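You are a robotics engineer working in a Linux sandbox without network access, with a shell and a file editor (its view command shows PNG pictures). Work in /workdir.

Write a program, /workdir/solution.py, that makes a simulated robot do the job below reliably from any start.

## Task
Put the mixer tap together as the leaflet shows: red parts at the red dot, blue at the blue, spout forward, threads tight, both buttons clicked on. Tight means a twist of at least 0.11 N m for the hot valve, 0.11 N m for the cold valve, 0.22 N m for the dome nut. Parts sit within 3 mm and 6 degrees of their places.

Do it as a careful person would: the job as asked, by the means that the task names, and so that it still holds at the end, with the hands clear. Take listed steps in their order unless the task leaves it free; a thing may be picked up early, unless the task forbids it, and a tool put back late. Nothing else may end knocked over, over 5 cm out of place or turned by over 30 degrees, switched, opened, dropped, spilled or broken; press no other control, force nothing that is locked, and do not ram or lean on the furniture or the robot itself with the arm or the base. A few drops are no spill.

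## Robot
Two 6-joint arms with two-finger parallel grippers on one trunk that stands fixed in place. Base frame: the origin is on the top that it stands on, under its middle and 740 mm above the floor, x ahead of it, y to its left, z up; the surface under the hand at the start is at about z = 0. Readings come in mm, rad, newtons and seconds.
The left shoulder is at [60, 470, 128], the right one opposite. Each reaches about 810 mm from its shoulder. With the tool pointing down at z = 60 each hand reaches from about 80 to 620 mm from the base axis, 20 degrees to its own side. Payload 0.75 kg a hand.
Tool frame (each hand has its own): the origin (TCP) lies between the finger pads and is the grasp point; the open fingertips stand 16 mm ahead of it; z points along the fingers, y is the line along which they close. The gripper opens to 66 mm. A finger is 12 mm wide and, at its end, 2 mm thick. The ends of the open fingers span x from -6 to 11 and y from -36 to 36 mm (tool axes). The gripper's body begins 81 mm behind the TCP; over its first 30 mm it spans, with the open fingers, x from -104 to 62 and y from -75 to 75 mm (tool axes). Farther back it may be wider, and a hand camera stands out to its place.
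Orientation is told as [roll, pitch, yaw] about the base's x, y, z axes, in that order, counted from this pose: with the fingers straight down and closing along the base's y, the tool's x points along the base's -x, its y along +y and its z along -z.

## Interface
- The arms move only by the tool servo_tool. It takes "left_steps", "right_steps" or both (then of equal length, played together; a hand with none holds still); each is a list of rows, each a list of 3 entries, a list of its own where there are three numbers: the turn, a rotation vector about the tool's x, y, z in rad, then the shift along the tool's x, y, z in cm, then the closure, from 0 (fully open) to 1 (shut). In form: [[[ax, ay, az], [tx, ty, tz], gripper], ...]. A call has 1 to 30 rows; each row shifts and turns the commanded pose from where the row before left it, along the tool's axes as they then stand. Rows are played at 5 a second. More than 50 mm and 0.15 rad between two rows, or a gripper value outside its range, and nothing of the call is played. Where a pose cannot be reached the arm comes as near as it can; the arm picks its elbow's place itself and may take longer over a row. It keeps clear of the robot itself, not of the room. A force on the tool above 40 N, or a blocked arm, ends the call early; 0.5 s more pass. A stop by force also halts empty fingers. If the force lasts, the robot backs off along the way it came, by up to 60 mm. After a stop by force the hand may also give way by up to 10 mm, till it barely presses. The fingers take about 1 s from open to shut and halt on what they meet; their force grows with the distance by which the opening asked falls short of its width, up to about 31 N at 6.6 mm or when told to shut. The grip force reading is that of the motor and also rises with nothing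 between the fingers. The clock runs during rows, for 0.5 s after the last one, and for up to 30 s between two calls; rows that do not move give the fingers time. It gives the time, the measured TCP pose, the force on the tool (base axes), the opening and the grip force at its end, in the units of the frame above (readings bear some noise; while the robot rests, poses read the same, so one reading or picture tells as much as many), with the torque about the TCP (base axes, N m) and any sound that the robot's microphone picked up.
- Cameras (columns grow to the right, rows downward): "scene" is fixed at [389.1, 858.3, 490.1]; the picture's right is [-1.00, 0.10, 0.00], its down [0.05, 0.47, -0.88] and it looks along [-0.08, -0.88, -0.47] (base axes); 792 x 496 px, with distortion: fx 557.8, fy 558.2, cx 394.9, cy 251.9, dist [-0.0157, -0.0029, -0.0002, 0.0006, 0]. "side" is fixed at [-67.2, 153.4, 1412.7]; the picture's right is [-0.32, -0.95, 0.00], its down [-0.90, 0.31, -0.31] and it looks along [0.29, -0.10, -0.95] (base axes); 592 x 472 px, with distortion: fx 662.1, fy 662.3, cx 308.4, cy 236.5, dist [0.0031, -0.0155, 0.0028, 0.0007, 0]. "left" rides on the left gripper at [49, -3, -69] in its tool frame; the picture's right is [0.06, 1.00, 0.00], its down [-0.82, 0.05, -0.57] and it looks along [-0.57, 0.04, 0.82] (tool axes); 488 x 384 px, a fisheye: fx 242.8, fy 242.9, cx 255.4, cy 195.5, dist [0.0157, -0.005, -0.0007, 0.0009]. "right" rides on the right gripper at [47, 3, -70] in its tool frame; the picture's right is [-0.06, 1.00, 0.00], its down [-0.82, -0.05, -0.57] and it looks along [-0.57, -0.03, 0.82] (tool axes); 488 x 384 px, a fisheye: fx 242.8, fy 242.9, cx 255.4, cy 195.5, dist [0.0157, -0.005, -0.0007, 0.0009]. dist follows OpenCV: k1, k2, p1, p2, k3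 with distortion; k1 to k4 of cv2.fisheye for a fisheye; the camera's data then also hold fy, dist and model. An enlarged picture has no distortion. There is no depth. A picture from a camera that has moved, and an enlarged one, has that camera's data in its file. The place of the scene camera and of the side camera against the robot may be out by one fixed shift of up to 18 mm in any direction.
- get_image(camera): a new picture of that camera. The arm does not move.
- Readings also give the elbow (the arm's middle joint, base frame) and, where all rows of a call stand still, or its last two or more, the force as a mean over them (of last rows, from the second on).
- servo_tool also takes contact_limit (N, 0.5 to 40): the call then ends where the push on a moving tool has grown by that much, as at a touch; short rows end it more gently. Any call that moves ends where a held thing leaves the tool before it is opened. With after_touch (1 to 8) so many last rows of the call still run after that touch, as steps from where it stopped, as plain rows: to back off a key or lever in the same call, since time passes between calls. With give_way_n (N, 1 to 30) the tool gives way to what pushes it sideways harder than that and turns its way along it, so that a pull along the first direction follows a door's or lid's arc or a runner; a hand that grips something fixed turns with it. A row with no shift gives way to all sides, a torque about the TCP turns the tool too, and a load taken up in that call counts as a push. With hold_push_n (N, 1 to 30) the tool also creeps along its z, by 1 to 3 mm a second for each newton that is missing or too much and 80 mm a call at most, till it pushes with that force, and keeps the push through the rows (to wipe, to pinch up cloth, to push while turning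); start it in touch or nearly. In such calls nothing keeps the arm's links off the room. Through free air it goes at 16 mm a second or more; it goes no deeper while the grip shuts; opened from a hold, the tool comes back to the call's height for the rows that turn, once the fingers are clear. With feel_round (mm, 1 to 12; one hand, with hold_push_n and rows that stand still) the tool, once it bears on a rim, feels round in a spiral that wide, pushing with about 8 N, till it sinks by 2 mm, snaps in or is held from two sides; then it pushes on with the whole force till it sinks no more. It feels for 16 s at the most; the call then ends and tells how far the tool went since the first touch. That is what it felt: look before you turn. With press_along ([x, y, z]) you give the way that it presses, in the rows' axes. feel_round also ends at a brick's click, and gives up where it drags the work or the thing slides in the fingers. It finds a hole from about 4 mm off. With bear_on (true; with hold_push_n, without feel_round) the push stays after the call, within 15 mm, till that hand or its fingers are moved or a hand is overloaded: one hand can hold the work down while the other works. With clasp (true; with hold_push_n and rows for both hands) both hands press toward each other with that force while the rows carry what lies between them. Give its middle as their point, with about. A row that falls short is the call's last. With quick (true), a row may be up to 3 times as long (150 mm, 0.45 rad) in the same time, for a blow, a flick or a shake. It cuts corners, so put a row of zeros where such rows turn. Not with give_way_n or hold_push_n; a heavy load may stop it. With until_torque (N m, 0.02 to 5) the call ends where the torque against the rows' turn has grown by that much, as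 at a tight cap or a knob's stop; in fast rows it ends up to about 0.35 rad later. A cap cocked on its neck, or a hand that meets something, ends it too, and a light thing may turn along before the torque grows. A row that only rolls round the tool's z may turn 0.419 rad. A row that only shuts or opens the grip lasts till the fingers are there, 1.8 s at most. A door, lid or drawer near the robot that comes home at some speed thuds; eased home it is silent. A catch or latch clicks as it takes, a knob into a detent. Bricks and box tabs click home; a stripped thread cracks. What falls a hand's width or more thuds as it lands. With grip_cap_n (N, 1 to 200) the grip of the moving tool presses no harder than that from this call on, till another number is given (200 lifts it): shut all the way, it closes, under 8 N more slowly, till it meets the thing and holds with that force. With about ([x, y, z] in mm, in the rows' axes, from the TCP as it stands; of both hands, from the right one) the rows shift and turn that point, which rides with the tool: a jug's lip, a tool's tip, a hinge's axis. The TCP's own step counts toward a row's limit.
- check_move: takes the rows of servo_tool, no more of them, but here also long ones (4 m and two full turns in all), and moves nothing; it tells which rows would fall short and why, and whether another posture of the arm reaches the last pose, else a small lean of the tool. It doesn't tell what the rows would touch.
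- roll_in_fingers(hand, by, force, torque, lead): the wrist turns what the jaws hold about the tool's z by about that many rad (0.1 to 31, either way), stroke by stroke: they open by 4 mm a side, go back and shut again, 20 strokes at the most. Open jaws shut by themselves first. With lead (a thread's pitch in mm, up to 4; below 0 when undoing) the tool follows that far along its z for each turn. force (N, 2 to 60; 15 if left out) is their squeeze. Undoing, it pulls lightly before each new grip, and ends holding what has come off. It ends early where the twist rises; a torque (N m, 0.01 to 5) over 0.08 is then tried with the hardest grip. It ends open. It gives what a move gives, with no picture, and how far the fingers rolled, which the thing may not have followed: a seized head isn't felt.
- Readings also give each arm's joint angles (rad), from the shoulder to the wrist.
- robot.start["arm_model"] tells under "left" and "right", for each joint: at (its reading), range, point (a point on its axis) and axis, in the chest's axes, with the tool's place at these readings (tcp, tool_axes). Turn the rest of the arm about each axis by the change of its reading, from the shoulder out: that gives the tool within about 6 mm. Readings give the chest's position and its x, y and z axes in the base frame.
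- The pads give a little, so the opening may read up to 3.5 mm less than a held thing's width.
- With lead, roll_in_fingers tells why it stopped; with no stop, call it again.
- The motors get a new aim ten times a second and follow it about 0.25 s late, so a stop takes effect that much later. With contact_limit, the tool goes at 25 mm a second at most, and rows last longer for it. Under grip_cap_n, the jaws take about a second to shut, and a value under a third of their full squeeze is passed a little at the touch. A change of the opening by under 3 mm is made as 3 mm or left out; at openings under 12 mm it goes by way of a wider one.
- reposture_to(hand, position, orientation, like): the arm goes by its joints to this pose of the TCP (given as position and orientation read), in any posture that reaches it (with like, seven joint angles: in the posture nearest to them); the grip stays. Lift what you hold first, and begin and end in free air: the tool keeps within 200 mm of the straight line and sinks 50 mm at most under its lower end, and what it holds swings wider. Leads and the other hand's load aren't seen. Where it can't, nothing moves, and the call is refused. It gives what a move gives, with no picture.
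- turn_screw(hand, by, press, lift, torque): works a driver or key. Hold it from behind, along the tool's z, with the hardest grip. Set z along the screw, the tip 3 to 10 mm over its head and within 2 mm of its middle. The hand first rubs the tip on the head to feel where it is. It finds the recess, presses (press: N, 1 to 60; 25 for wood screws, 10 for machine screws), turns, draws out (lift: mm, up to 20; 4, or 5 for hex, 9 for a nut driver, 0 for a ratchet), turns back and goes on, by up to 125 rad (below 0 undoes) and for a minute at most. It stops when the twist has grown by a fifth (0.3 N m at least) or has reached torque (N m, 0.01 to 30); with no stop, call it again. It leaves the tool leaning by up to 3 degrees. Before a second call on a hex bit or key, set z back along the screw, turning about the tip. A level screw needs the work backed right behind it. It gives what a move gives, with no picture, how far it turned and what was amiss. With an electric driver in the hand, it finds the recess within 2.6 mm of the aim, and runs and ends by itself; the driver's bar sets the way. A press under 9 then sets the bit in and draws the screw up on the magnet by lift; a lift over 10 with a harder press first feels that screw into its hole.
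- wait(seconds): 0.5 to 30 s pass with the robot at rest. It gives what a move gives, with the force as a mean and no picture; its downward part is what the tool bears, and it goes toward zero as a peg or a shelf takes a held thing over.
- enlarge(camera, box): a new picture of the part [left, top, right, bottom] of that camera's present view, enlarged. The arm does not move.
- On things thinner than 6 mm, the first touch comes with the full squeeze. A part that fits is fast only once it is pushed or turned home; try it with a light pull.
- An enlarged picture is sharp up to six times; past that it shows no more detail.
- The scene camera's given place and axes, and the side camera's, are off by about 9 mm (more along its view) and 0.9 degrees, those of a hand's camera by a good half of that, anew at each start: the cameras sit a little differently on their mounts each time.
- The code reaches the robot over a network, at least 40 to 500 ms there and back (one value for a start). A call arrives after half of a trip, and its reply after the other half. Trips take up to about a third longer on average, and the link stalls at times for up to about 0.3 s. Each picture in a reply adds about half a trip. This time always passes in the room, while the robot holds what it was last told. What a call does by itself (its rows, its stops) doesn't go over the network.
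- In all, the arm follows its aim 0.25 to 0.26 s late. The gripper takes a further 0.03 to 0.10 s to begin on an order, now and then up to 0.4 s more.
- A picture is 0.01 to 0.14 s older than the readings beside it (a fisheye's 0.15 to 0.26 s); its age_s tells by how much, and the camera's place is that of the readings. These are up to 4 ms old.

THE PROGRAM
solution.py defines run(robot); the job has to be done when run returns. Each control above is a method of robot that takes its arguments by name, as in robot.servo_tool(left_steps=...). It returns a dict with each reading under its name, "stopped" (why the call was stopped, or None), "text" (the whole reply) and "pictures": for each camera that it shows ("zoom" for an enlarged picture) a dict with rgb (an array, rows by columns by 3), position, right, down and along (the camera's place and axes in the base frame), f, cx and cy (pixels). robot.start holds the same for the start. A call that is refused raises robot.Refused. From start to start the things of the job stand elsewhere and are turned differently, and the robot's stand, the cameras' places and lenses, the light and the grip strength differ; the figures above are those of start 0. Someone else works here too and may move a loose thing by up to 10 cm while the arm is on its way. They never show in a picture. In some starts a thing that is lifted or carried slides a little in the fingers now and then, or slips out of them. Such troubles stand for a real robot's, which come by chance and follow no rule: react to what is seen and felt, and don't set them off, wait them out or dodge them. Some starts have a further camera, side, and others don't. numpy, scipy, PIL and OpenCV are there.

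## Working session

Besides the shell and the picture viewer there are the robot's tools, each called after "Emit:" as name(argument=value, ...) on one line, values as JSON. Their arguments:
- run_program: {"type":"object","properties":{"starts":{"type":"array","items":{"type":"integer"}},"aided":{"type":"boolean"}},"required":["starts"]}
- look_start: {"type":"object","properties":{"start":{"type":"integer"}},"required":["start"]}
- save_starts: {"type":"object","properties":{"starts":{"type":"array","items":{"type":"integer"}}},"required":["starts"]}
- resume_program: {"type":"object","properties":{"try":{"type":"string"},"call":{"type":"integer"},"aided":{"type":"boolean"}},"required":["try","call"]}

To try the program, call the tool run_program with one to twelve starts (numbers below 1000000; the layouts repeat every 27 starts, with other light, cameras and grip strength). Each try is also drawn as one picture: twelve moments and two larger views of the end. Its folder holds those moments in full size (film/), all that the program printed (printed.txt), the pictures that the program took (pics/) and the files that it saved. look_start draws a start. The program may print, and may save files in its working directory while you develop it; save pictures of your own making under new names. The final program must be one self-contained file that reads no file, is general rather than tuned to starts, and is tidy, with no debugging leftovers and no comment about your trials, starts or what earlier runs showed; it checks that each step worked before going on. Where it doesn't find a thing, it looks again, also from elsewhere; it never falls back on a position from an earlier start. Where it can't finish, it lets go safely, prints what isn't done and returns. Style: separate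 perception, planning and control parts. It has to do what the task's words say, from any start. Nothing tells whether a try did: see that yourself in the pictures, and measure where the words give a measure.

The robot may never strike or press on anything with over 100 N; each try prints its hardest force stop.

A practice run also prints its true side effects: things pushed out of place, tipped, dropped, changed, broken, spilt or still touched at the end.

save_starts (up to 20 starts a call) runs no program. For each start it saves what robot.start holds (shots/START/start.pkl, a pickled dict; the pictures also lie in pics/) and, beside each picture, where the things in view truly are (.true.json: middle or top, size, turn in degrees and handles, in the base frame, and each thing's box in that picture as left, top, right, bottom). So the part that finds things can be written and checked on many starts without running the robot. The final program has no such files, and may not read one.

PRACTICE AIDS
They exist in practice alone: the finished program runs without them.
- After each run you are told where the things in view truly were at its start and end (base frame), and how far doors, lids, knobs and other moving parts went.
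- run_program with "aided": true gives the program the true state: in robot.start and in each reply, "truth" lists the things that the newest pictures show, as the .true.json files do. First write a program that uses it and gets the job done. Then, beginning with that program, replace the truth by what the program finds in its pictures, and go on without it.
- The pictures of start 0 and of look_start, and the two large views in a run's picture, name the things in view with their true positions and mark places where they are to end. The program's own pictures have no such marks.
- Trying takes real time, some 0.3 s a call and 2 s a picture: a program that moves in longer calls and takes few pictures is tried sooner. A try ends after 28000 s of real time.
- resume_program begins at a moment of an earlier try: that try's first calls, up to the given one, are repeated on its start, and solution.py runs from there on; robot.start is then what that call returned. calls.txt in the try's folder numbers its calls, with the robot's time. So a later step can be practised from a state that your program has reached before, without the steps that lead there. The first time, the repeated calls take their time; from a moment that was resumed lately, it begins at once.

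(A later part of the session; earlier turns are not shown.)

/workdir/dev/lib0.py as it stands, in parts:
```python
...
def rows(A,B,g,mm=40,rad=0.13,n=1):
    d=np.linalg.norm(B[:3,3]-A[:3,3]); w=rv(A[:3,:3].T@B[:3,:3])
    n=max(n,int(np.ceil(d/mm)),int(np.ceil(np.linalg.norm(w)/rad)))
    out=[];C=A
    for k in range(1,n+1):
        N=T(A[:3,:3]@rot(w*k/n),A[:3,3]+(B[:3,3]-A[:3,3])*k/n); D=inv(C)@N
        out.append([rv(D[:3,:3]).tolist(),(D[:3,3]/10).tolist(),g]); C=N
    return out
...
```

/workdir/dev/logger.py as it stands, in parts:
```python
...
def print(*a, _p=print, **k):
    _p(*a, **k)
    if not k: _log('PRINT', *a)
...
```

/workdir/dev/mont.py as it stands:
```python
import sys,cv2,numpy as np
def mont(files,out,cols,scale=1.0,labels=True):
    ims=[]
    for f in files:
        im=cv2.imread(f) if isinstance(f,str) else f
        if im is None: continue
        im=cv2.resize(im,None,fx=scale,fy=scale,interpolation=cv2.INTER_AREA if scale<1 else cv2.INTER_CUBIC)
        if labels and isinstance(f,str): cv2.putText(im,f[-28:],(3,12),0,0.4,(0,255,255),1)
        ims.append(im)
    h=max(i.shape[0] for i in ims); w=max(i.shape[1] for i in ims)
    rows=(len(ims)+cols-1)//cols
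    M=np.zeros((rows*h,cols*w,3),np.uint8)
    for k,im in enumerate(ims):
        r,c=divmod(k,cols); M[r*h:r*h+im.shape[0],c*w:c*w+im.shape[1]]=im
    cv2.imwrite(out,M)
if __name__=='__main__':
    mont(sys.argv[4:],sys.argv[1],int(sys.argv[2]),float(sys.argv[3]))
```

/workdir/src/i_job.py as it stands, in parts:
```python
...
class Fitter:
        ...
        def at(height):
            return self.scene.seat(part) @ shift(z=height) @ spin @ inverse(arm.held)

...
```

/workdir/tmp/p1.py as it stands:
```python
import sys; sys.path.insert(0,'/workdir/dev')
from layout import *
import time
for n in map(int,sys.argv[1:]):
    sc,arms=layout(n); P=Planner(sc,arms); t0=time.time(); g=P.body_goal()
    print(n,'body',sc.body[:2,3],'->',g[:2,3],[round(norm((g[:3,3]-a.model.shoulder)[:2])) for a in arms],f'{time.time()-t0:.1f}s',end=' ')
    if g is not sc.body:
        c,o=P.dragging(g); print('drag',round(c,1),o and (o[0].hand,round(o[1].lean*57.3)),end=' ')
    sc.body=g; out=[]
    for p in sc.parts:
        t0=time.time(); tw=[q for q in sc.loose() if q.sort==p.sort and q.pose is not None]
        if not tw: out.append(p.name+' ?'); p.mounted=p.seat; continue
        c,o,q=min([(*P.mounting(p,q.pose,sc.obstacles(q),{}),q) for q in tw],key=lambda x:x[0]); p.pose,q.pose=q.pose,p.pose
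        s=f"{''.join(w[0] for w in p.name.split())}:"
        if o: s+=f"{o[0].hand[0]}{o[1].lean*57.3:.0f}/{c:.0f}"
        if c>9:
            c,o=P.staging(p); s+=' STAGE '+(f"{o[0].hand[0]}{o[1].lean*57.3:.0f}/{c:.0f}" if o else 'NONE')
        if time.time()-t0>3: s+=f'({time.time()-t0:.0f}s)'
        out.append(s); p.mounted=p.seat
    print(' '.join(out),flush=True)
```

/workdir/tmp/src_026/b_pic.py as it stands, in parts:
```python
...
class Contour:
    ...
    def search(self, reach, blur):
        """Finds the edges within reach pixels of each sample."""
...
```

```bash
cd /workdir && sed -n 82,143p runs/030_start68/log.txt | cut -c1-170; cat dev/layout.py; cat dev/core.py; (time python tmp/p1.py 14) 2>&1 | tail -5
```

```text
[104 215s] ===== install hot valve real 254
[104 215s]  pick hot valve left at [465.7 448.3  20.6] tilt 89 hold (26, 6) lean -65 open 40
[105 221s]    sweep l 24 off [ 0.4  4.4  5.6 -0.2 -0.6  0.4] mrad [-10. -12.   1.   1.   2.  -3.]
[106 221s]    fit valve 0.84 239 [ 0.5 -0.1 -0.2  0.2  0.5 -0.1]
[110 226s]   trim [-0.3 -0.3] l w39.9 F[-9.5, 0.2, 0.3]
[112 228s]   grip 0 l w24.1 F[10.0, 0.0, 0.4]
[112 228s]   closed off by [ 2.2 -1.  -2.7  0.2 -0.1  0.1]
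[113 229s] == offer  hot valve real 267
[115 240s]    sweep l 44 off [-2.1  0.3  1.   0.1 -0.1 -0.3] mrad [ 4. -4.  3. -3.  0.  1.]
[117 240s]    tap 0.79 145 [-1.2 -1.9  1.2  0.2  0.2  0. ] at [201.9  27.7   1.2]
[117 240s]    fit valve 0.84 220 [ 0.4 -0.  -0.7  0.5 -0.4 -2. ]
[117 240s]   in hand l w24.1 F[0.9, -0.8, 1.7] lie [-2.1  1.8 39.2] tilt 0.8 yaw -137
[120 241s]    tap 0.77 131 [ 0.2 -0.5  0.1 -0.2 -0.1  0.2] at [202.1  27.2   1.3]
[120 241s]    fit valve 0.84 225 [-0.1 -0.3 -0.  -0.   0.2 -0.3]
[120 241s]   in hand l w24.1 F[1.9, -2.0, 2.3] lie [ 0.7 -0.1 25.6] tilt 0.2 yaw -135
[123 244s]   trim [ 0. -0.] l w24.1 F[-2.7, 5.8, 0.0] lie [-0.   0.  22.8] tilt 0.9 yaw -135
[125 246s]    fit valve 0.87 186 [ 0.3  0.1 -0.1 -0.1  0.2 -0.1]
[125 246s]   in hand l w24.1 F[2.9, -1.1, 11.1] lie [ 2.4  0.9 18.7] tilt 1.6 yaw -134
[128 247s]    tap 0.74 104 [-0.2  0.3  0.2 -0.1 -0.2  0.2] at [202.   27.5   1.5]
[128 247s]    fit valve 0.84 211 [-1.7 -0.1  0.3 -0.6  2.1 -0.1]
[128 247s]   in hand l w24.1 F[6.8, -10.4, -2.4] lie [ 0.9  0.8 20.2] tilt 2.5 yaw -134
[130 250s]   trim [-0.   0.3] l w24.1 F[5.2, -7.3, -1.0] lie [ 0.2 -0.3 21.3] tilt 2.5 yaw -133
[132 251s]    fit valve 0.86 194 [ 1.   0.1 -0.3  0.4 -1.  -0.2]
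[132 251s]   in hand l w24.1 F[1.2, 4.4, 9.1] lie [ 3.1  1.1 19.3] tilt 2.0 yaw -133
[135 253s]    tap 0.81 125 [-0.1  0.1  0.1 -0.  -0.1  0.1] at [201.9  27.6   1.6]
[135 253s]    fit valve 0.82 217 [-0.6  0.1  0.2 -0.3  0.9  0. ]
[135 253s]   in hand l w24.1 F[5.6, -10.9, -3.5] lie [-2.7 -1.7 23.7] tilt 1.2 yaw -135
[138 256s]   trim [0.2 0. ] l w24.1 F[1.0, -0.7, -2.2] lie [ 1.1  0.6 18.9] tilt 1.0 yaw -134
[140 257s]    fit valve 0.88 187 [ 0.8  0.   0.1  0.5 -1.4 -0.1]
[140 257s]   in hand l w24.1 F[1.0, 0.7, 7.1] lie [ 2.9  0.4 18.3] tilt 2.5 yaw -134
[143 259s]    tap 0.74 127 [-0.  -0.1  0.2  0.   0.1 -0. ] at [201.9  27.4   1.8]
[143 259s]    fit valve 0.85 223 [-0.7 -0.5  0.2 -0.4  1.2  0. ]
[143 259s]   in hand l w24.1 F[0.2, -2.1, -3.6] lie [ 0.1 -0.5 25.6] tilt 1.1 yaw -134
[144 260s]   trim [ 0.4 -0. ] l w24.1 F[-0.6, -0.4, -3.4] lie [-1.6  0.5 27.6] tilt 1.3 yaw -135
[146 262s]    fit valve 0.84 198 [-0.1  0.3 -0.2  0.1 -0.4 -0.1]
[146 262s]   in hand l w24.1 F[2.3, -2.2, 7.3] lie [ 3.1  0.9 19.2] tilt 0.8 yaw -134
[149 263s]    tap 0.60 103 [0.2 0.4 0.3 0.2 0.  0.1] at [202.1  27.8   2.1]
[149 263s]    fit valve 0.85 225 [ 0.3 -0.2  0.  -0.1  0.6  0.1]
[149 263s]   in hand l w24.1 F[4.7, -8.0, -2.2] lie [-0.2  0.5 25.6] tilt 0.6 yaw -134
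[152 266s]   trim [0.2 0.1] l w24.1 F[-1.2, 1.5, -3.0] lie [-0.1 -1.6 30.7] tilt 1.3 yaw -134
[154 269s]    fit valve 0.85 207 [ 0.1 -0.1 -0.1  0.3 -0.4  0.1]
[154 269s]   in hand l w24.1 F[2.8, -1.2, 9.8] lie [ 4.9 -3.4 20.8] tilt 0.5 yaw -133
[157 270s]    tap 0.45 62 [-1.1  0.8  2.6  0.5 -0.   0.5] at [201.   28.7   4.7]
[157 270s]    fit valve 0.84 217 [-0.2  0.1  1.8 -0.7  0.5 -0. ]
[157 270s]   in hand l w24.1 F[1.5, -2.0, -5.1] lie [ 0.6 -0.1 20.9] tilt 0.9 yaw -134
[158 271s]   trim [0.2 0.3] l w24.1 F[0.9, -1.1, -4.4] lie [-0.1  1.1 22.5] tilt 0.9 yaw -135
[160 273s]    fit valve 0.87 189 [ 0.6  0.4 -2.   0.8 -1.4 -0.1]
[160 273s]   in hand l w24.1 F[-1.9, 5.9, 5.5] lie [ 3.5  0.8 17.2] tilt 1.7 yaw -134
[163 274s]    tap 0.67 123 [ 0.4 -0.8 -2.7 -0.7 -0.1 -0.1] at [201.4  27.9   2. ]
[163 274s]    fit valve 0.85 225 [-0.6 -0.2  0.3 -0.5  1.5  0.1]
[163 274s]   in hand l w24.1 F[2.4, -2.6, -4.5] lie [ 0.3 -1.2 27.6] tilt 1.2 yaw -134
[164 276s]   trim [0.2 0.1] l w24.1 F[2.7, -3.6, -2.9] lie [-1.3 -0.9 30.9] tilt 1.6 yaw -135
[166 278s]    fit valve 0.84 207 [-0.2 -0.1 -0.3  0.2 -0.3  0. ]
[166 278s]   in hand l w24.1 F[-0.2, 0.2, 5.8] lie [ 1.8 -1.7 20.5] tilt 0.6 yaw -134
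[169 280s]    tap 0.55 98 [-0.4 -0.6  1.  -0.2  0.3 -0.3] at [201.   27.3   3. ]
[169 280s]    fit valve 0.85 224 [-0.2  0.2  0.  -0.2  0.3 -0.1]
[169 280s]   in hand l w24.1 F[6.4, -11.8, -2.1] lie [ 2.3 -0.3 26.4] tilt 0.6 yaw -134
[174 284s]   trim [-0.4  1.3] l w24.1 F[4.9, -7.2, -2.1] lie [ 2.3 -1.6 28. ] tilt 0.5 yaw -134
[176 286s]    fit valve 0.85 198 [ 0.2 -0.7 -0.   0.1 -0.4 -0.1]
[176 286s]   in hand l w24.1 F[1.0, -0.6, 4.6] lie [ 4.9 -2.9 19.4] tilt 1.6 yaw -133
[176 286s] PRINT Trying again: the hot valve does not go on
[176 286s] == recover real 361
"""scenes from the truth files, for offline planning"""
from core import *
import json,glob
NAMES={'hot valve':VALVE,'cold valve':VALVE,'check valve':CHECK_VALVE,'glide ring':RING,'swivel spout':SPOUT,'dome nut':NUT,'valve shroud':SHROUD,'cross handle':HANDLE,'hot button':BUTTON,'cold button':BUTTON}
class A:
    def __init__(s,start,h): s.hand=h; s.model=ArmModel(start,h)
def things(n):
    seen={}
    for f in glob.glob(f'/workdir/shots/{n}/pics/*.true.json'):
        for t in json.load(open(f))['things']: seen[(t['name'],tuple(t['centre']))]=t
    return list(seen.values())
def layout(n):
    start=pickle.load(open(f'/workdir/shots/{n}/start.pkl','rb')); arms=[A(start,h) for h in('left','right')]; sc=Scene([a.model for a in arms]); T=things(n)
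    for t in T:
        c=np.array(t['centre'],float); y=np.radians(t['yaw'])
        if t['name']=='tap body': sc.body=frame(about_z(y),c*[1,1,0])
        if t['name']=='drying board': sc.furniture[BOARDS[int(np.sign(c[1]))]]=frame(about_z(y+np.pi/2),c*[1,1,0])
    sc.furniture[LEAFLET]=shift(max([560]+[t['centre'][0]+25 for t in T if abs(t['centre'][1])<240 and t['name'] in NAMES]),0,0)
    for t in T:
        if t['name'] not in NAMES: continue
        k=NAMES[t['name']]; c=np.array(t['centre'],float); y=np.radians(t['yaw'])
        ps=[p for p in sc.parts if p.kind is k and p.pose is None and (k not in(VALVE,BUTTON) or p.name==t['name'])]
        if not ps: continue
        if t['tilt']>45 and k is not SPOUT: R=along(level(y),x=-EZ)[:3,:3]
        elif k is SPOUT: R=about_z(y+np.pi/2)@(rot([np.radians(t['tilt']),0,0]) if t['tilt']>45 else about_y(np.radians(t['tilt'])))
        else:
            R=about_z(y)
            if t['tilt']>5:
                d=min([level(a) for a in np.arange(16)*np.pi/8],key=lambda d:sc.ground(c+d*np.arange(4,30,3)[:,None]).sum())
                R=rot(np.cross(EZ,d)*np.radians(t['tilt']))@R
        ps[0].pose=sc.settle(k,frame(R,c-R@k.centre))
    return sc,arms
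"""development loader: runs the source parts in one namespace"""
import glob,pickle,sys,os
os.environ.setdefault('OPENBLAS_NUM_THREADS','1')
for _f in sorted(glob.glob(os.environ.get('SRC','/workdir/src')+'/*.py')): exec(compile(open(_f).read(),_f,'exec'),globals())
from mont import mont
np.set_printoptions(precision=2,suppress=True,linewidth=170)
def draw(pic,items,scale=1,im=None,text=None,crop=None):
    if im is None: im=cv2.resize(pic.rgb[:,:,::-1],None,fx=scale,fy=scale,interpolation=cv2.INTER_CUBIC)
    for k,(shape,pose) in enumerate(items):
        c=Contour(pic,shape,pose)
        for u in (c.pixels+0.5)*scale-0.5: cv2.circle(im,(int(round(u[0]*16)),int(round(u[1]*16))),10,[(0,255,0),(255,0,255),(0,255,255),(255,255,0)][k%4],-1,cv2.LINE_AA,4)
    if text: cv2.putText(im,text,(3,15),0,0.5,(0,255,255),1)
    return im
def loadlog(run): return pickle.load(open(f'/workdir/runs/{run}/log.pkl','rb'))
def calibrate_dims(build,dims,groups,free,sigmas=(3,2,1.5,1,1),prior=None,screens=()):
    """groups: list of [pictures, pose]; joint least squares over dims and poses"""
    prior=firmness(30,10) if prior is None else prior
    for sigma in sigmas:
        S=build(dims); P=[build({**dims,k:dims[k]+1e-3}) for k in free]
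        H=np.eye(len(free))*0.3; g=np.zeros(len(free)); sc=[]; keep=[]
        for G in groups:
            f=fit_shape(G[0],S,G[1],prior,(sigma,)); G[1]=f.pose; sc.append(f.score)
            A=prior.copy(); B=np.zeros((6,len(free))); a=np.zeros(6)
            for pic in G[0]:
                c=Contour(pic,S,G[1])
                if len(c.points)<6: continue
                c.search(2.5*sigma+1,0.7); gone,Jp=c.misfit(G[1]); e,w=c.match(gone,sigma); w=w*c.weights/(2*sigma)**2
                eye=inverse(inverse(pic.pose)@G[1])[:3,3]; base=S.outline(eye)[0]
                D=[]
                for p in P:
                    o=p.outline(eye)[0]
                    D.append((((o-base)[c.index]*1e3@G[1][:3,:3].T)*Jp[:,:3]).sum(1) if o.shape==base.shape else np.zeros(len(e)))
                D=np.array(D).T
                A+=(Jp.T*w)@Jp; B+=(Jp.T*w)@D; a+=(Jp.T*w)@e; H+=(D.T*w)@D; g+=(D.T*w)@e
            Ai=np.linalg.inv(A); H-=B.T@Ai@B; g-=B.T@Ai@a; keep.append((Ai,B,a))
        d=np.linalg.solve(H,g)
        for k,x in zip(free,d): dims[k]+=x
        for G,(Ai,B,a) in zip(groups,keep): G[1]=nudged(G[1],Ai@(a-B@d))
    print('score',np.round(sc,2)); print({k:f'{dims[k]:.2f}±{s:.2f}' for k,s in zip(free,np.sqrt(np.diag(np.linalg.inv(H))))})
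    return dims
14 body [254.  26.] -> [200.  20.] [471, 510] 0.1s drag 0.0 ('right', 0) hv:l65/7 cv:r-45/5 cv:l0/0 lgr:l0/0 s:r0/0 ugr:r0/0 dn:l0/0 hs:r0/0 cs:l0/0 hh:r0/0 ch:l0/0 hb:l-10/1 cb:r20/3

real	0m2.521s
user	0m2.421s
sys	0m0.056s
```

```bash
cd /workdir && cat tmp/s1.py; python tmp/s1.py 025 026 027 028 029 030; ls runs | tail -50 | tr '\n' ' '
```

```text
import glob,re,collections,sys
S=collections.defaultdict(list)
for f in sorted(glob.glob('runs/*/log.txt')):
    if f[5:8]<sys.argv[1]: continue
    lean=None; cur=None
    for l in open(f):
        m=re.search(r' pick (.*) (left|right) at.* lean (-?\d+)',l)
        if m: lean=int(m[3]); kind=m[1].split()[-1] if 'check' not in m[1] else 'check'
        if '== offer' in l: cur=[0]; S[kind,lean].append(cur)
        elif '==' in l or 'push' in l: cur=None
        if cur and ' trim' in l: cur[0]+=1
for k in sorted(S): print(k,''.join(str(c[0]) for c in S[k]))
('button', -20) 811
('button', -10) 11112
('button', 0) 112121121111212121111111
('button', 10) 16
('button', 20) 1181
('button', 35) 14
('check', -55) 2
('check', -10) 151121113
('check', 0) 111111111111
('check', 65) 1111
('handle', -45) 02
('handle', -10) 1011
('handle', 0) 1121111111111111111111111111111111111111111
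('handle', 10) 1
('nut', -20) 11
('nut', -10) 111111111
('nut', 0) 11111111111
('ring', -10) 111111111131
('ring', 0) 1111111111111111111111121112111111112211111111121110121111111
('shroud', -20) 1
('shroud', -10) 11221
('shroud', 0) 2111111111111111111111111111111111111
('spout', -55) 1
('spout', -45) 1
('spout', -10) 11121111
('spout', 0) 1111211111111
('spout', 10) 1
('spout', 55) 1
('valve', -65) 1188611
('valve', -55) 113313111
('valve', -45) 14140
('valve', 35) 012
('valve', 45) 13131
('valve', 55) 11114111211
('valve', 65) 11221111111111111
007_start5 007_start6 008_start10 009_start25 010_start20 011_start20 012_start20 013_start20 014_start20 014_start6 015_start2 016_start2 017_start2 018_start2 019_start2 020_start2 021_start2 022_start2 023_start2 024_start0 024_start15 024_start5 025_start10 025_start19 025_start2 026_start27 026_start29 026_start31 026_start32 026_start37 026_start42 027_start5 028_start30 028_start33 028_start44 028_start52 028_start54 028_start59 029_start55 029_start61 029_start62 029_start63 029_start65 029_start66 030_start67 030_start68 030_start70 030_start72 030_start74 030_start93 
```

```bash
cd /workdir && cp -r src src_030 && (python tmp/p1.py $(seq 0 13) > tmp/p1_old_a.txt & python tmp/p1.py $(seq 14 26) > tmp/p1_old_b.txt; wait); cat tmp/p1_old_a.txt tmp/p1_old_b.txt | sed 's/.*drag//' | cut -c1-230
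```

```text
 0.4 ('right', 0) hv:l65/6 cv:r65/10 STAGE r100/8(6s) cv:l-10/0 lgr:l0/0 s:r-45/4 ugr:r0/0 dn:l-10/0 hs:l-10/0 cs:r-20/1 hh:r0/0 ch:l0/0 hb:l-10/1 cb:r0/1
 0.2 ('right', 0) hv:l-45/5 cv:r-45/5 cv:l-10/0 lgr:r0/0 s:r-10/1 ugr:l0/0 dn:l0/0 hs:r0/0 cs:l0/0 hh:r0/0 ch:l0/0 hb:l10/2 cb:r-10/2
 0.4 ('right', 0) hv: STAGE l100/15 cv:r45/5 cv:l0/0 lgr:r0/0 s:r0/1 ugr:l0/0 dn:l0/0 hs:l0/0 cs:r0/0 hh:l0/0 ch:r0/0 hb:l0/1 cb:r0/1
 0.9 ('left', -10) hv:l65/6 cv:r45/6 cv:l0/0 lgr:l0/0 s:r-45/5 ugr:r0/0 dn:l-20/1 hs:l0/0 cs:r0/0 hh:l0/0 ch:r0/0 hb:l0/1 cb:r0/1
 1.2 ('left', -10) hv:l45/6 cv: STAGE r100/13 cv:l-55/5 lgr:r0/0 s:r10/1 ugr:l0/0 dn:l-10/1 hs:l0/0 cs:r-10/0 hh:l0/0 ch:r0/0 hb:l0/1 cb:r20/2
 0.4 ('right', 0) hv:l65/6 cv:r65/6 cv:l-10/0 lgr:r0/0 s:r0/1 ugr:l0/1 dn:l-10/0 hs:r0/0 cs:l-10/0 hh:r0/0 ch:l-10/1 hb:l0/1 cb: STAGE r100/10
 0.1 ('left', 0) hv:l65/7 cv:r55/5 cv:l0/0 lgr:l0/0 s:r-45/5 ugr:r0/0 dn:l0/0 hs:l0/0 cs:r0/0 hh:l0/0 ch:r0/0 hb:l10/2 cb:r0/1
 0.5 ('left', -10) hv:l65/5 cv: STAGE r-80/16 cv:l0/0 lgr:r0/0 s:r-10/1 ugr:l0/0 dn:l0/0 hs:l0/0 cs:r0/0 hh:l0/0 ch:r0/0 hb:l0/1 cb:r0/1
 0.4 ('left', 0) hv:l35/6 cv:r55/5 cv:l0/0 lgr:l0/0 s:r0/2 ugr:r0/0 dn:l0/0 hs:l-10/0 cs:r-20/1 hh:r0/0 ch:l0/0 hb:l10/2 cb:r-20/3
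 0.4 ('right', 0) hv:l-65/6 cv: STAGE r100/8(4s) cv:l-10/0 lgr:l0/0 s:r0/1 ugr:r0/0 dn:l-10/0 hs:r0/0 cs:l0/0 hh:r0/1 ch:l0/0 hb:l-10/1 cb:r0/1
 0.8 ('left', -10) hv:l45/6 cv:r-45/5 cv:l-10/0 lgr:r0/0 s:r0/1 ugr:l0/0 dn:l-10/0 hs:r0/0 cs:l0/0 hh:r0/0 ch:l0/0 hb:l-10/2 cb:r0/1
 0.1 ('right', 0) hv:l-65/8 cv:r45/5 cv:l0/0 lgr:l0/0 s:r0/1 ugr:r0/0 dn:l0/0 hs:l0/0 cs:r0/0 hh:l0/0 ch:r0/0 hb:l0/1 cb:r0/1
 0.4 ('right', -10) hv:l65/5 cv:r-65/6 cv:l-55/6 lgr:r0/0 s:r0/1 ugr:l-10/1 dn:l-10/0 hs:l0/0 cs:r0/0 hh:r-10/1 ch:l-20/4 hb:l0/1 cb:r0/1
 0.5 ('right', -10) hv:l45/6 cv:r55/5 cv:l55/6 lgr:r0/0 s:r0/1 ugr:l0/0 dn:l-20/1 hs:r0/0 cs:l0/0 hh:l-10/1 ch:r-10/3 hb:l20/3 cb:r-10/2
 0.0 ('right', 0) hv:l65/7 cv:r-45/5 cv:l0/0 lgr:l0/0 s:r0/0 ugr:r0/0 dn:l0/0 hs:r0/0 cs:l0/0 hh:r0/0 ch:l0/0 hb:l-10/1 cb:r20/3
 0.1 ('right', 0) hv:l-45/5 cv:r-65/6 cv:l0/0 lgr:r0/0 s:r0/0 ugr:l0/0 dn:l0/0 hs:r0/0 cs:l0/0 hh:r0/0 ch:l0/0 hb:l35/3 cb:r-20/3
 0.4 ('left', 0) hv:l-45/5 cv:r55/6 cv:l0/0 lgr:l0/0 s:r0/1 ugr:r0/0 dn:l0/0 hs:r0/0 cs:l0/0 hh:l-10/1 ch: STAGE r35/8 hb:l-10/2 cb:r0/1
 0.7 ('right', 0) hv:l-45/5 cv: STAGE r-100/13 cv: STAGE l100/10(9s) lgr:l0/0 s:r0/1 ugr:r0/6 dn:l0/0 hs:l0/0 cs:r-10/0 hh:r0/0 ch:l0/1 hb:l0/1 cb:r-10/2
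 0.4 ('left', 0) hv:l65/5 cv:r35/5 cv:l0/0 lgr:l0/0 s:r-10/1 ugr:r-10/1 dn:l-10/1 hs:l0/0 cs:r0/0 hh:l0/0 ch:r0/1 hb:l0/1 cb:r0/1
 0.6 ('left', 0) hv:l45/5 cv:r65/8 cv:l0/0 lgr:r0/0 s:r0/1 ugr:l0/0 dn:l0/0 hs:l0/0 cs:r0/0 hh:r-10/1 ch:l20/2 hb:l0/1 cb:r0/1
 0.4 ('left', 0) hv:l35/6 cv: STAGE r100/14 cv:l-10/0 lgr:r0/0 s:r0/1 ugr:l0/1 dn:l-10/1 hs:r-10/0 cs:l0/0 hh:r0/0 ch:l0/0 hb:l-10/2 cb:r0/1
 0.7 ('left', 0) hv:l45/6 cv:r65/6 cv:l0/0 lgr:r0/0 s:r0/1 ugr:l0/0 dn:l0/0 hs:r0/0 cs:l0/0 hh:l0/0 ch:r-20/2 hb:l0/1 cb:l-10/2
 0.3 ('right', 0) hv:l65/7 cv: STAGE r-100/13 cv:l0/0 lgr:l0/0 s:r0/0 ugr:r0/0 dn:l0/0 hs:r0/0 cs:l0/0 hh:r10/0 ch:l0/0 hb:l-20/3 cb:r-10/2
 0.4 ('right', -10) hv:l65/8 cv:r35/6 cv:l0/0 lgr:l0/0 s:r0/0 ugr:r0/0 dn:l0/0 hs:l0/0 cs:r0/0 hh:l0/0 ch:r0/0 hb:l0/1 cb:r20/2
 0.2 ('right', 0) hv:l45/6 cv: STAGE r-100/13(3s) cv:l0/0 lgr:r0/0 s:r-10/1 ugr:l0/0 dn:l0/0 hs:r0/0 cs:l0/0 hh:r0/0 ch:l0/0 hb:l0/1 cb:r-10/2
 1.0 ('right', -20) hv:l-45/6 cv:r55/6 cv:l-10/0 lgr:r0/0 s:r0/0 ugr:l-10/1 dn:l-10/0 hs:l0/0 cs:r0/0 hh:l0/0 ch:r0/0 hb: STAGE l80/10(20s) cb:r0/1
 0.2 ('right', 0) hv:l-65/8 cv:r45/5 cv:l0/0 lgr:l0/0 s:r0/1 ugr:r0/0 dn:l0/0 hs:r0/0 cs:l0/0 hh:r0/0 ch:l0/0 hb:l0/1 cb:r-10/3
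```

```bash
cd /workdir && cat > tmp/s2.py <<'EOF'
import glob,re,collections,sys
want=sys.argv[2]
for f in sorted(glob.glob('runs/*/log.txt')):
    if f[5:8]<sys.argv[1]: continue
    cur=None; rows=[]
    for l in open(f):
        m=re.search(r' pick (.*) (left|right) at.* lean (-?\d+)',l)
        if m: lean=int(m[3]); kind=m[1].split()[-1] if 'check' not in m[1] else 'check'
        if '== offer' in l: cur=[]; rows.append((kind,lean,cur)); t=None
        elif '==' in l or 'push' in l: cur=None
        if cur is None: continue
        m=re.search(r'lie \[(.*)\] tilt (\S+)',l)
        if m and ' trim' in l: t=[float(x) for x in m[1].split()]
        elif m and t: cur.append((t,[float(x) for x in m[1].split()],m[2])); t=None
    for k,le,c in rows:
        if k==want and (len(sys.argv)<4 or len(c)>=int(sys.argv[3])): print(f[5:-8],le,' | '.join(f'{a[0]},{a[1]},{a[2]}>{b[0]},{b[1]},{b[2]} t{t}' for a,b,t in c))
EOF
python tmp/s2.py 025 valve | sort -k2,2n | cut -c1-330; echo; python tmp/s2.py 025 button 2 | sort -k2,2n | cut -c1-330;  python tmp/s2.py 025 check 2 | sort -k2,2n | cut -c1-330
```

```text
028_start30 -65 0.0,0.2,24.2>0.2,0.5,8.8 t0.5
028_start33 -65 -0.3,-0.1,26.7>-0.2,-1.1,9.2 t0.2
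030_start68 -65 -0.0,0.0,22.8>2.4,0.9,18.7 t1.6 | 0.2,-0.3,21.3>3.1,1.1,19.3 t2.0 | 1.1,0.6,18.9>2.9,0.4,18.3 t2.5 | -1.6,0.5,27.6>3.1,0.9,19.2 t0.8 | -0.1,-1.6,30.7>4.9,-3.4,20.8 t0.5 | -0.1,1.1,22.5>3.5,0.8,17.2 t1.7 | -1.3,-0.9,30.9>1.8,-1.7,20.5 t0.6 | 2.3,-1.6,28.0>4.9,-2.9,19.4 t1.6
030_start68 -65 -0.2,-0.1,25.3>1.7,0.5,19.2 t1.7 | -0.6,0.6,20.7>1.0,0.7,18.3 t1.2 | 1.1,1.0,23.6>2.4,2.1,18.7 t1.2 | -1.1,1.2,23.4>-0.6,1.8,17.6 t0.4 | -0.1,-1.3,34.1>-0.8,-0.7,20.5 t1.6 | 0.1,1.0,21.4>2.3,0.2,16.2 t2.2
030_start68 -65 -0.2,-0.2,22.7>1.6,-0.1,19.7 t2.7 | 0.2,-0.3,19.8>0.4,0.2,19.1 t1.4 | 1.6,0.7,24.1>3.3,0.1,19.1 t0.8 | -1.5,1.0,26.3>0.4,0.4,18.3 t0.9 | 0.5,-1.5,27.8>1.5,-0.6,17.2 t1.1 | 0.2,0.6,28.6>2.5,1.8,17.9 t0.5 | -0.9,-1.1,29.8>-1.1,-0.4,21.0 t1.9 | 1.4,-0.9,32.1>0.4,-0.8,19.3 t1.4
030_start72 -65 0.3,0.5,25.1>0.1,-0.5,9.3 t0.5
030_start74 -65 0.5,-0.3,24.1>0.1,0.8,10.7 t0.6
026_start31 -55 0.0,-0.2,24.5>0.2,-0.6,9.2 t0.6
026_start31 -55 0.2,-0.2,24.8>0.1,0.5,11.3 t1.1
026_start32 -55 0.3,-0.4,25.2>0.4,0.9,17.6 t1.2 | 0.3,-0.4,28.1>1.3,0.1,18.1 t1.6 | -0.1,1.2,29.6>-0.5,1.0,8.6 t0.8
026_start37 -55 -0.0,-0.3,25.1>0.1,-0.5,17.6 t0.6 | -0.3,-0.5,25.1>1.1,0.3,18.1 t4.4 | -0.2,-1.2,25.9>-0.9,-1.0,12.1 t1.4
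028_start52 -55 0.6,-0.2,24.9>0.1,-0.8,11.0 t0.6
028_start59 -55 -0.5,0.2,25.3>0.8,0.6,17.8 t0.9 | 0.5,-0.2,23.6>1.0,-0.3,17.4 t1.1 | -0.3,0.9,25.1>-0.1,0.0,11.5 t1.1
029_start55 -55 0.0,-0.3,23.5>0.5,-0.4,9.8 t0.6
029_start62 -55 -0.2,0.1,24.5>0.6,-0.8,10.0 t1.0
030_start70 -55 0.4,0.2,24.6>-0.7,0.0,10.6 t0.8
025_start10 -45 -0.0,0.5,24.1>1.3,0.0,8.5 t0.4
026_start37 -45 0.1,0.4,23.7>-0.2,-0.3,18.4 t4.0 | -0.8,-1.1,24.4>-0.9,-0.7,17.7 t2.3 | 0.3,-1.0,26.1>-0.7,-1.2,19.1 t1.8 | 1.0,1.1,21.5>1.0,-0.2,12.0 t1.1
029_start62 -45 -0.0,0.3,25.2>-1.0,-0.0,8.5 t0.5
030_start67 -45 
030_start67 -45 -0.5,-0.3,22.5>0.9,-0.3,17.9 t1.7 | 0.4,-0.2,22.5>1.2,-1.3,18.4 t1.1 | 0.8,1.5,29.3>0.7,-0.1,16.9 t0.6 | -1.1,0.5,29.6>-1.3,-0.1,11.7 t0.6
026_start27 35 
026_start27 35 0.2,-0.4,27.9>-0.5,-0.2,10.1 t0.4
028_start54 35 0.7,1.4,22.6>0.4,0.6,18.8 t0.4 | 0.6,1.3,29.4>0.6,0.2,7.9 t0.2
025_start19 45 -0.1,0.5,27.7>0.5,-0.2,8.6 t0.3
025_start19 45 -0.2,0.3,23.0>0.9,0.1,18.5 t1.0 | -0.2,0.0,21.8>1.4,-1.8,19.1 t0.8 | -0.4,-1.3,25.7>1.4,-2.3,16.1 t1.9
028_start30 45 -0.5,0.3,23.5>-0.1,0.4,9.6 t0.3
028_start33 45 0.2,0.1,22.5>-1.3,-0.9,19.2 t1.1 | -0.1,-0.3,28.4>-0.0,-0.9,18.4 t0.8 | -1.5,0.3,25.9>0.2,0.6,13.4 t0.5
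029_start61 45 -0.4,-0.4,24.7>-0.4,0.1,8.8 t0.4
025_start10 55 0.2,0.6,32.3>-1.1,-0.9,10.0 t2.1
025_start2 55 0.3,0.2,26.9>0.2,0.5,9.0 t1.6
026_start29 55 -0.5,0.1,26.0>-0.6,-0.9,9.6 t1.3
026_start42 55 -0.3,-0.1,23.1>-0.6,0.4,9.6 t0.4
028_start44 55 0.2,-0.1,25.6>0.7,0.1,8.3 t0.3
028_start44 55 0.4,0.2,25.3>1.2,-0.6,19.7 t3.6 | 0.1,0.2,28.0>0.5,1.1,18.3 t2.3 | -1.1,1.2,27.4>5.0,4.7,20.3 t1.7 | -1.4,-0.5,24.4>-0.9,-0.0,10.5 t1.1
028_start52 55 0.2,0.3,22.9>-0.1,0.5,8.0 t0.4
029_start55 55 -0.2,-0.2,24.7>-0.5,-0.7,9.2 t0.3
029_start63 55 0.3,-0.5,25.4>2.8,-0.9,21.1 t5.4 | 0.2,-0.0,26.2>0.3,-0.8,8.6 t1.6
030_start70 55 -0.4,-0.1,25.4>-0.2,-1.0,11.7 t0.4
030_start93 55 -0.1,0.3,26.5>0.2,0.4,9.6 t0.3
025_start2 65 0.4,-0.0,24.3>0.3,-1.2,8.5 t0.3
026_start27 65 0.3,0.4,28.9>0.6,0.4,10.5 t0.9
026_start29 65 0.4,0.4,28.9>-0.7,-0.2,18.6 t2.0 | 0.0,0.4,24.7>1.0,-0.2,10.3 t0.1
026_start32 65 -0.3,-0.0,27.0>-0.5,0.6,17.9 t0.9 | 0.2,0.2,25.6>-0.3,-0.1,11.0 t0.3
026_start42 65 -0.2,1.9,23.5>0.1,-0.6,11.2 t0.3
028_start54 65 -0.2,0.3,26.5>0.0,-0.5,10.4 t0.1
028_start59 65 0.5,0.2,21.6>0.1,-0.4,11.5 t0.7
029_start61 65 -0.1,-0.0,20.9>0.1,0.6,9.6 t0.5
029_start63 65 0.2,0.5,29.1>0.4,0.1,11.0 t1.3
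029_start65 65 -0.1,-0.5,28.3>-0.0,-0.7,7.4 t0.2
029_start65 65 -0.1,0.5,26.5>-0.6,0.3,9.5 t1.1
029_start66 65 -0.2,-0.1,21.5>0.5,-0.0,8.7 t0.7
029_start66 65 0.4,0.4,26.3>-0.3,0.5,12.2 t0.4
030_start67 65 -0.2,-0.5,26.4>0.0,-0.3,9.0 t0.2
030_start72 65 0.3,0.2,24.0>1.0,0.5,10.5 t0.4
030_start74 65 0.1,0.6,23.8>1.3,-0.3,10.8 t0.4
030_start93 65 -0.2,0.4,24.4>0.1,-0.1,7.7 t0.2

026_start42 -20 -0.1,0.1,14.0>-1.6,1.6,6.7 t3.3 | -0.2,-0.1,8.6>-2.5,2.3,7.5 t0.2 | 1.3,0.6,14.5>-2.1,3.9,7.2 t1.4 | -1.7,0.7,20.3>-0.5,-0.3,5.5 t1.3 | 0.1,-1.4,15.6>-0.8,0.4,4.1 t10.1 | -0.0,0.9,9.2>0.4,1.7,5.5 t6.9 | -0.7,-1.3,11.3>-0.5,0.2,5.2 t0.2 | 1.9,0.3,15.0>-0.1,-0.4,1.7 t0.8
030_start70 -10 -0.4,-0.8,8.3>-1.1,-1.1,4.5 t13.0 | -0.3,0.3,11.7>-0.7,-0.5,2.0 t1.0
026_start29 0 0.7,-0.9,9.5>0.2,0.7,1.6 t12.1 | -0.1,0.3,10.7>0.6,0.3,1.6 t1.1
026_start31 0 0.0,0.6,24.0>4.6,-0.2,5.9 t5.1 | 0.0,-0.1,17.4>-0.1,-0.3,1.1 t0.8
026_start37 0 -0.2,0.2,11.0>-2.0,-1.2,5.6 t12.1 | 0.3,0.0,13.9>0.7,0.1,0.0 t6.8
028_start54 0 -0.3,0.6,14.0>1.7,0.5,4.4 t2.4 | -0.6,-0.0,10.8>0.8,-0.8,0.3 t0.5
029_start61 0 0.1,-0.3,9.9>-0.3,-0.5,2.3 t11.3 | -0.2,-0.2,11.9>-0.8,0.3,2.3 t1.4
029_start65 0 0.0,0.0,9.8>-2.1,-0.1,5.5 t12.0 | -0.4,-0.4,10.2>-0.5,-0.3,1.1 t1.4
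029_start62 10 -0.3,-0.3,11.2>0.6,0.4,4.3 t0.8 | 0.3,0.4,18.6>2.6,0.8,6.3 t0.9 | 0.5,0.9,13.6>1.6,0.3,5.2 t0.2 | -0.9,0.0,13.3>0.7,-1.4,5.2 t0.3 | 0.5,-1.6,17.1>2.0,-2.1,6.3 t1.0 | -0.3,1.5,12.2>0.1,0.3,0.4 t0.5
030_start74 20 0.0,-0.5,8.7>-0.5,-0.8,3.9 t0.8 | -0.3,-0.1,18.7>-2.3,0.8,6.7 t3.4 | -0.2,-1.0,14.5>-0.5,-1.0,4.3 t1.8 | 1.0,0.6,8.2>-0.4,-0.9,4.6 t0.2 | -0.9,0.9,18.1>-1.6,0.3,5.4 t0.9 | 0.8,-0.7,16.4>-0.3,-1.6,4.8 t0.6 | 0.2,2.1,13.9>-0.1,2.8,6.6 t1.2 | -1.4,-0.6,16.1>-0.2,0.3,4.5 t11.3
030_start67 35 0.3,0.3,9.7>2.3,0.1,6.5 t0.7 | -0.4,-0.1,6.8>2.9,-1.3,5.8 t0.3 | 0.2,1.0,16.4>3.0,1.1,5.3 t4.1 | -1.3,0.3,13.4>-0.4,1.8,2.3 t4.6
026_start31 -55 0.3,-0.1,38.3>-1.0,1.9,34.5 t2.4 | 0.0,0.4,44.2>-0.0,0.2,24.2 t0.5
026_start32 -10 -0.3,-0.1,35.9>-1.5,-1.1,34.6 t1.8 | 2.0,1.1,45.6>4.5,1.8,34.4 t0.4 | 0.5,2.4,44.7>1.4,1.5,32.2 t1.3 | -0.5,-1.0,41.3>-0.8,-1.6,33.4 t4.0 | 0.9,-0.3,38.0>-0.2,-0.1,29.7 t0.5
028_start54 -10 -0.2,0.2,36.9>2.3,2.7,34.7 t1.2 | 0.4,0.3,38.7>1.3,1.0,29.2 t0.9
030_start74 -10 -0.1,-0.3,36.3>0.7,0.1,34.1 t2.0 | -0.1,0.5,46.7>-4.5,-0.8,34.7 t0.4 | 0.9,-0.8,45.0>0.4,-0.2,19.0 t0.7
```

```bash
cd /workdir && grep -l feel_round runs/*/solution.py 2>/dev/null; grep -l hold_push runs/*/solution.py; ls dev tmp | tr '\n' ' '; cat build.py
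```

```text
dev: __pycache__ core.py ed.py exp.py layout.py lib0.py logger.py mont.py plot.py reach.py rec.py replay.py tab.py  tmp: G.pkl a.png a1.py a2.py a3.py a4.py a5.py b.png b1.py b2.py b3.py c1.py c2.py c3.py c4.py c5.py c6.py cm.py e1.py f.py f1.py f2.py g.pkl g.py g2.pkl hook_cm.py k1.py k2.py l1.py m.jpg m.png m1.png m2.png o1.txt o2.txt old_plan_tail.py p.png p1.py p1_old_a.txt p1_old_b.txt p2.py p3.py p4.py pole.py s1.py s2.py s3.py s4.py shots.pkl sol_cm.py src_026 t1.py v1.py v2.py v3.py v4.py v5.py import glob,sys,ast
parts=[open(f).read().strip('\n') for f in sorted(glob.glob('/workdir/src/*.py'))]
s='\n\n\n'.join(parts)+'\n'
if len(sys.argv)>1:
    d=open('/workdir/dev/logger.py').read()
    if len(sys.argv)>2: d=d.replace('#HOOK',open(sys.argv[2]).read().strip().replace('\n','\n        '))
    s+=d
ast.parse(s); open('/workdir/solution.py','w').write(s); print(s.count('\n'),'lines')
```

```bash
cd /workdir && sed -n 200,250p runs/030_start68/log.txt | cut -c1-150 | grep -v "fit valve"; ls runs/030_start68/fits | sed -n 25,60p | tr '\n' ' '
```

```text
[249 346s] ===== install hot valve real 461
[249 346s] == offer  hot valve real 461
[250 347s]    sweep l 3 off [ 0.7  0.6  0.2  0.1 -0.1 -0.1] mrad [-1.  1. -3. -2.  4.  1.]
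[252 347s]    tap 0.78 146 [ 0.9  0.5 -2.1  0.2  0.1 -0.3] at [201.6  27.7   0.9]
[252 347s]   in hand l w24.1 F[-5.8, 9.1, -1.8] lie [ 0.4  0.4 42.1] tilt 0.5 yaw -134
[255 349s]    tap 0.70 116 [ 0.4 -0.4 -0.  -0.2 -0.3 -0. ] at [201.9  27.2   0.9]
[255 349s]   in hand l w24.1 F[-1.5, 1.1, 1.1] lie [-0.2 -0.1 25.3] tilt 0.4 yaw -134
[255 349s]   trim [ 0.2 -0. ] l w24.1 F[-1.5, 1.1, 1.1] lie [-0.2 -0.1 25.3] tilt 0.4 yaw -134
[257 351s]   in hand l w24.1 F[3.7, -0.9, 12.5] lie [ 1.7  0.5 19.2] tilt 1.7 yaw -133
[260 352s]    tap 0.61 92 [-0.2  0.5  1.2  0.  -0.1  0.4] at [201.7  27.7   2.1]
[260 352s]   in hand l w24.1 F[-2.4, 4.2, -3.9] lie [-1.7 -1.4 24.3] tilt 1.2 yaw -135
[265 357s]   trim [ 0.2 -0.8] l w24.1 F[1.1, -2.5, -2.3] lie [-0.6  0.6 20.7] tilt 0.5 yaw -135
[267 359s]   in hand l w24.1 F[0.5, 0.7, 10.5] lie [ 1.   0.7 18.3] tilt 1.2 yaw -134
[270 360s]    tap 0.77 116 [-0.1 -0.4 -0.7 -0.  -0.  -0.2] at [201.6  27.2   1.4]
[270 360s]   in hand l w24.1 F[5.7, -9.1, -2.7] lie [ 1.1  1.  23.6] tilt 0.5 yaw -134
[270 360s]   trim [-0.1 -0.3] l w24.1 F[5.7, -9.1, -2.7] lie [ 1.1  1.  23.6] tilt 0.5 yaw -134
[272 362s]   in hand l w24.1 F[0.7, 2.2, 10.6] lie [ 2.4  2.1 18.7] tilt 1.2 yaw -133
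[275 364s]    tap 0.49 85 [ 0.   1.6  1.6  0.4 -0.   0.5] at [201.7  28.8   3. ]
[275 364s]   in hand l w24.1 F[-5.0, 7.8, -1.5] lie [-1.2 -1.5 26.5] tilt 1.4 yaw -135
[278 367s]   trim [-0.4 -0.4] l w24.1 F[-1.5, 2.4, -1.1] lie [-1.1  1.2 23.4] tilt 0.7 yaw -136
[280 368s]   in hand l w24.1 F[4.3, -6.1, 9.8] lie [-0.6  1.8 17.6] tilt 0.4 yaw -134
[283 370s]    tap 0.73 112 [-0.2 -1.5 -0.7 -0.4 -0.  -0.3] at [201.5  27.3   2.3]
[283 370s]   in hand l w24.1 F[0.5, -1.7, -4.8] lie [-0.8  1.9 25.6] tilt 1.0 yaw -134
[286 373s]   trim [ 0.2 -0.2] l w24.1 F[3.3, -5.7, -3.2] lie [-0.1 -1.3 34.1] tilt 1.6 yaw -134
[288 375s]   in hand l w24.1 F[2.5, 0.2, 10.3] lie [-0.8 -0.7 20.5] tilt 1.6 yaw -133
[291 377s]    tap 0.53 72 [ 0.7  1.6  2.3  0.6 -0.   0.4] at [202.2  29.    4.6]
[291 377s]   in hand l w24.1 F[-2.2, 3.0, -2.4] lie [-2.6  0.2 21. ] tilt 0.9 yaw -135
[294 380s]   trim [0.1 0.4] l w24.1 F[-2.4, 4.5, -1.6] lie [ 0.1  1.  21.4] tilt 0.7 yaw -135
[296 381s]   in hand l w24.1 F[2.0, -1.2, 4.8] lie [ 2.3  0.2 16.2] tilt 2.2 yaw -135
[298 384s]   push 2.0 l w24.1 F[-2.1, 2.4, -1.2] lie [ 3.2 -0.3 17.4] tilt 0.6 yaw -134
[300 386s]   grip 36 l w36.1 F[0.3, -0.5, -0.3]
[302 394s]    sweep l 29 off [ 1.2 -1.6 -2.4  0.3  0.2 -0.2] mrad [-4. 10. -6.  6.  2. -9.]
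[304 394s]    tap 0.77 345 [ 1.4 -0.7 -4.2 -0.4  0.1 -0.8] at [203.6  28.3   0.4]
[304 394s]    slide valve 0.16 34 [-0.   0.   0.5 -0.   0.4 -2.9]
[304 394s]   on tap hot valve False
[304 394s] PRINT Trying again: the hot valve is not in its seat
[304 394s] == recover real 547
0117_valve.jpg 0120_tap.jpg 0120_valve.jpg 0125_valve.jpg 0128_tap.jpg 0128_valve.jpg 0132_valve.jpg 0135_tap.jpg 0135_valve.jpg 0140_valve.jpg 0143_tap.jpg 0143_valve.jpg 0146_valve.jpg 0149_tap.jpg 0149_valve.jpg 0154_valve.jpg 0157_tap.jpg 0157_valve.jpg 0160_valve.jpg 0163_tap.jpg 0163_valve.jpg 0166_valve.jpg 0169_tap.jpg 0169_valve.jpg 0176_valve.jpg 0181_tap.jpg 0181_valve.jpg 0184_tap.jpg 0184_valve.jpg 0191_valve.jpg 0194_tap.jpg 0194_valve.jpg 0198_valve.jpg 0201_tap.jpg 0201_valve.jpg 0205_valve.jpg 
```

```bash
cd /workdir && cat > solution.py <<'EOF'
import numpy as np
from scipy.spatial.transform import Rotation
def run(robot):
    r = robot.start
    h = 'left'
    def R(r): return Rotation.from_euler('xyz', r[h+'_orientation']).as_matrix() @ np.diag([-1., 1, -1])
    print(r[h+'_position'], r[h+'_orientation'], r[h+'_force'])
    for k in range(1):
        r = robot.servo_tool(left_steps=[[[0,0,0],[0,0,0],1]]*2, hold_push_n=8, feel_round=4, press_along=(R(r).T @ [0,0,-1]).tolist())
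        print(r['time_s'], r[h+'_position'], r[h+'_orientation'], r[h+'_force'], r['stopped']); print(r['text'][:600])
    robot.get_image(camera=h)
EOF
```

```text
(no output)
```

Emit:
resume_program(try="030_start68", call=123)

```text
start 68: the program ran to its end; ended at 251 s after 2 calls; force stops 0; side effects: mixer valve hot is still touched; picture: runs/031_start68/film.png
truly, at the start (base frame, mm): tap body middle [254.0, 26.0, 68.0], turned 57.0 degrees; valve shroud middle [323.0, 469.0, 18.0], turned -171.0 degrees; cross handle middle [80.0, 235.0, 10.0], turned 159.0 degrees; glide ring middle [441.0, 368.0, 19.0], turned -92.0 degrees; valve shroud middle [299.0, -268.0, 22.0], turned -85.0 degrees; cross handle middle [218.0, -205.0, 18.0], turned 152.0 degrees; glide ring middle [437.0, -298.0, 19.0], turned -88.0 degrees; check valve middle [368.0, 250.0, 32.0], turned -118.0 degrees; swivel spout middle [298.0, -348.0, 51.0], turned -88.0 degrees; hot valve middle [505.0, 443.0, 19.0], turned 177.0 degrees; hot button middle [250.0, 345.0, 15.0], turned -92.0 degrees; cold valve middle [406.0, -203.0, 19.0], turned -19.0 degrees; cold button middle [34.0, -324.0, 7.0], turned 166.0 degrees; dome nut middle [389.0, 434.0, 25.0], turned -166.0 degrees; drying board middle [336.0, 335.0, 10.0], turned -92.0 degrees; drying board middle [331.0, -266.0, 21.0], turned -88.0 degrees
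truly, at the end (base frame, mm): tap body middle [202.0, 24.0, 68.0], turned 58.0 degrees; valve shroud middle [323.0, 469.0, 18.0], turned -171.0 degrees; cross handle middle [80.0, 235.0, 10.0], turned 159.0 degrees; glide ring middle [441.0, 368.0, 19.0], turned -92.0 degrees; valve shroud middle [299.0, -268.0, 22.0], turned -85.0 degrees; cross handle middle [218.0, -205.0, 18.0], turned 152.0 degrees; glide ring middle [437.0, -298.0, 19.0], turned -88.0 degrees; check valve middle [368.0, 250.0, 32.0], turned -118.0 degrees; swivel spout middle [298.0, -348.0, 51.0], turned -88.0 degrees; hot valve middle [146.0, -54.0, 109.0], turned -4.0 degrees; hot button middle [250.0, 345.0, 15.0], turned -92.0 degrees; cold valve middle [406.0, -203.0, 19.0], turned -19.0 degrees; cold button middle [34.0, -324.0, 7.0], turned 166.0 degrees; dome nut middle [389.0, 434.0, 25.0], turned -166.0 degrees; drying board middle [331.0, -266.0, 21.0], turned -88.0 degrees; drying board middle [336.0, 335.0, 10.0], turned -92.0 degrees
[160.0, -52.4, 119.8] [-0.166, -1.154, -2.684] [-2.2, 5.2, 0.5]
251.2 [161.7, -52.1, 104.0] [-0.162, -1.17, -2.724] [3.4, -3.5, 1.8] stopped in row 2 (left hand): it sank and bears again, or is held from two sides; the commanded pose is now the measured one
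time_s: 251.2
left_position: [161.7, -52.1, 104.0]
left_orientation: [-0.162, -1.17, -2.724]
left_force: [3.4, -3.5, 1.8]
left_mean force: [0.83, 3.0, 7.58]
left_ft_torque: [0.03, 0.0, 0.11]
left_width: 22.9
left_grip_force: 25.8
left_joint angles: [1.04, 0.88, 0.0, 1.005, 1.101, 1.702, -1.908]
left_elbow: [196.0, 237.9, 274.0]
right_position: [261.6, -442.3, 276.1]
right_orientation: [-0.087, 0.011, -0.016]
right_force: [0.7, -0.3, 0.1]
right_mean force: [0.03, -0.11, -0.02]
right_ft_torque: [0.02, 0.0, -0.01]
right_width: 66.0
right_grip_force: 0.0
right_joint angles: [0.218, -0.482, 0.0, 1.
```

```bash
cd /workdir && ls && diff -r src src_030 && echo same && cat runs/031_start68/printed.txt | head -40 && cat tmp/pole.py | head -30
```

```text
build.py
dev
pics
runs
shots
solution.py
src
src_030
start0
tmp
same
[160.0, -52.4, 119.8] [-0.166, -1.154, -2.684] [-2.2, 5.2, 0.5]
251.2 [161.7, -52.1, 104.0] [-0.162, -1.17, -2.724] [3.4, -3.5, 1.8] stopped in row 2 (left hand): it sank and bears again, or is held from two sides; the commanded pose is now the measured one
time_s: 251.2
left_position: [161.7, -52.1, 104.0]
left_orientation: [-0.162, -1.17, -2.724]
left_force: [3.4, -3.5, 1.8]
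left_mean force: [0.83, 3.0, 7.58]
left_ft_torque: [0.03, 0.0, 0.11]
left_width: 22.9
left_grip_force: 25.8
left_joint angles: [1.04, 0.88, 0.0, 1.005, 1.101, 1.702, -1.908]
left_elbow: [196.0, 237.9, 274.0]
right_position: [261.6, -442.3, 276.1]
right_orientation: [-0.087, 0.011, -0.016]
right_force: [0.7, -0.3, 0.1]
right_mean force: [0.03, -0.11, -0.02]
right_ft_torque: [0.02, 0.0, -0.01]
right_width: 66.0
right_grip_force: 0.0
right_joint angles: [0.218, -0.482, 0.0, 1.
import sys; sys.path.insert(0,'dev')
from core import *
ims=[]
for s in(0,6,8,11,14,17,19,25):
    d=pickle.load(open(f'shots/{s}/start.pkl','rb'))['pictures']['side']; d=dict(d); p=Picture(d)
    xs,ys=np.meshgrid(np.arange(800,-150,-2.5),np.arange(600,-600,-2.5),indexing='ij')
    im=sample(p.rgb,p.pixels(np.dstack([xs,ys,0*xs])))[:,:,::-1].copy()
    f=lambda x,y:(int((600-y)/2.5),int((800-x)/2.5))
    for x,y in((0,0),(60,470),(60,-470),(270,0)): cv2.drawMarker(im,f(x,y),(0,255,0),0,12)
    cv2.putText(im,str(s),(3,15),0,0.6,(0,255,255),1); ims.append(im)
mont(ims,'tmp/m2.png',4)
```

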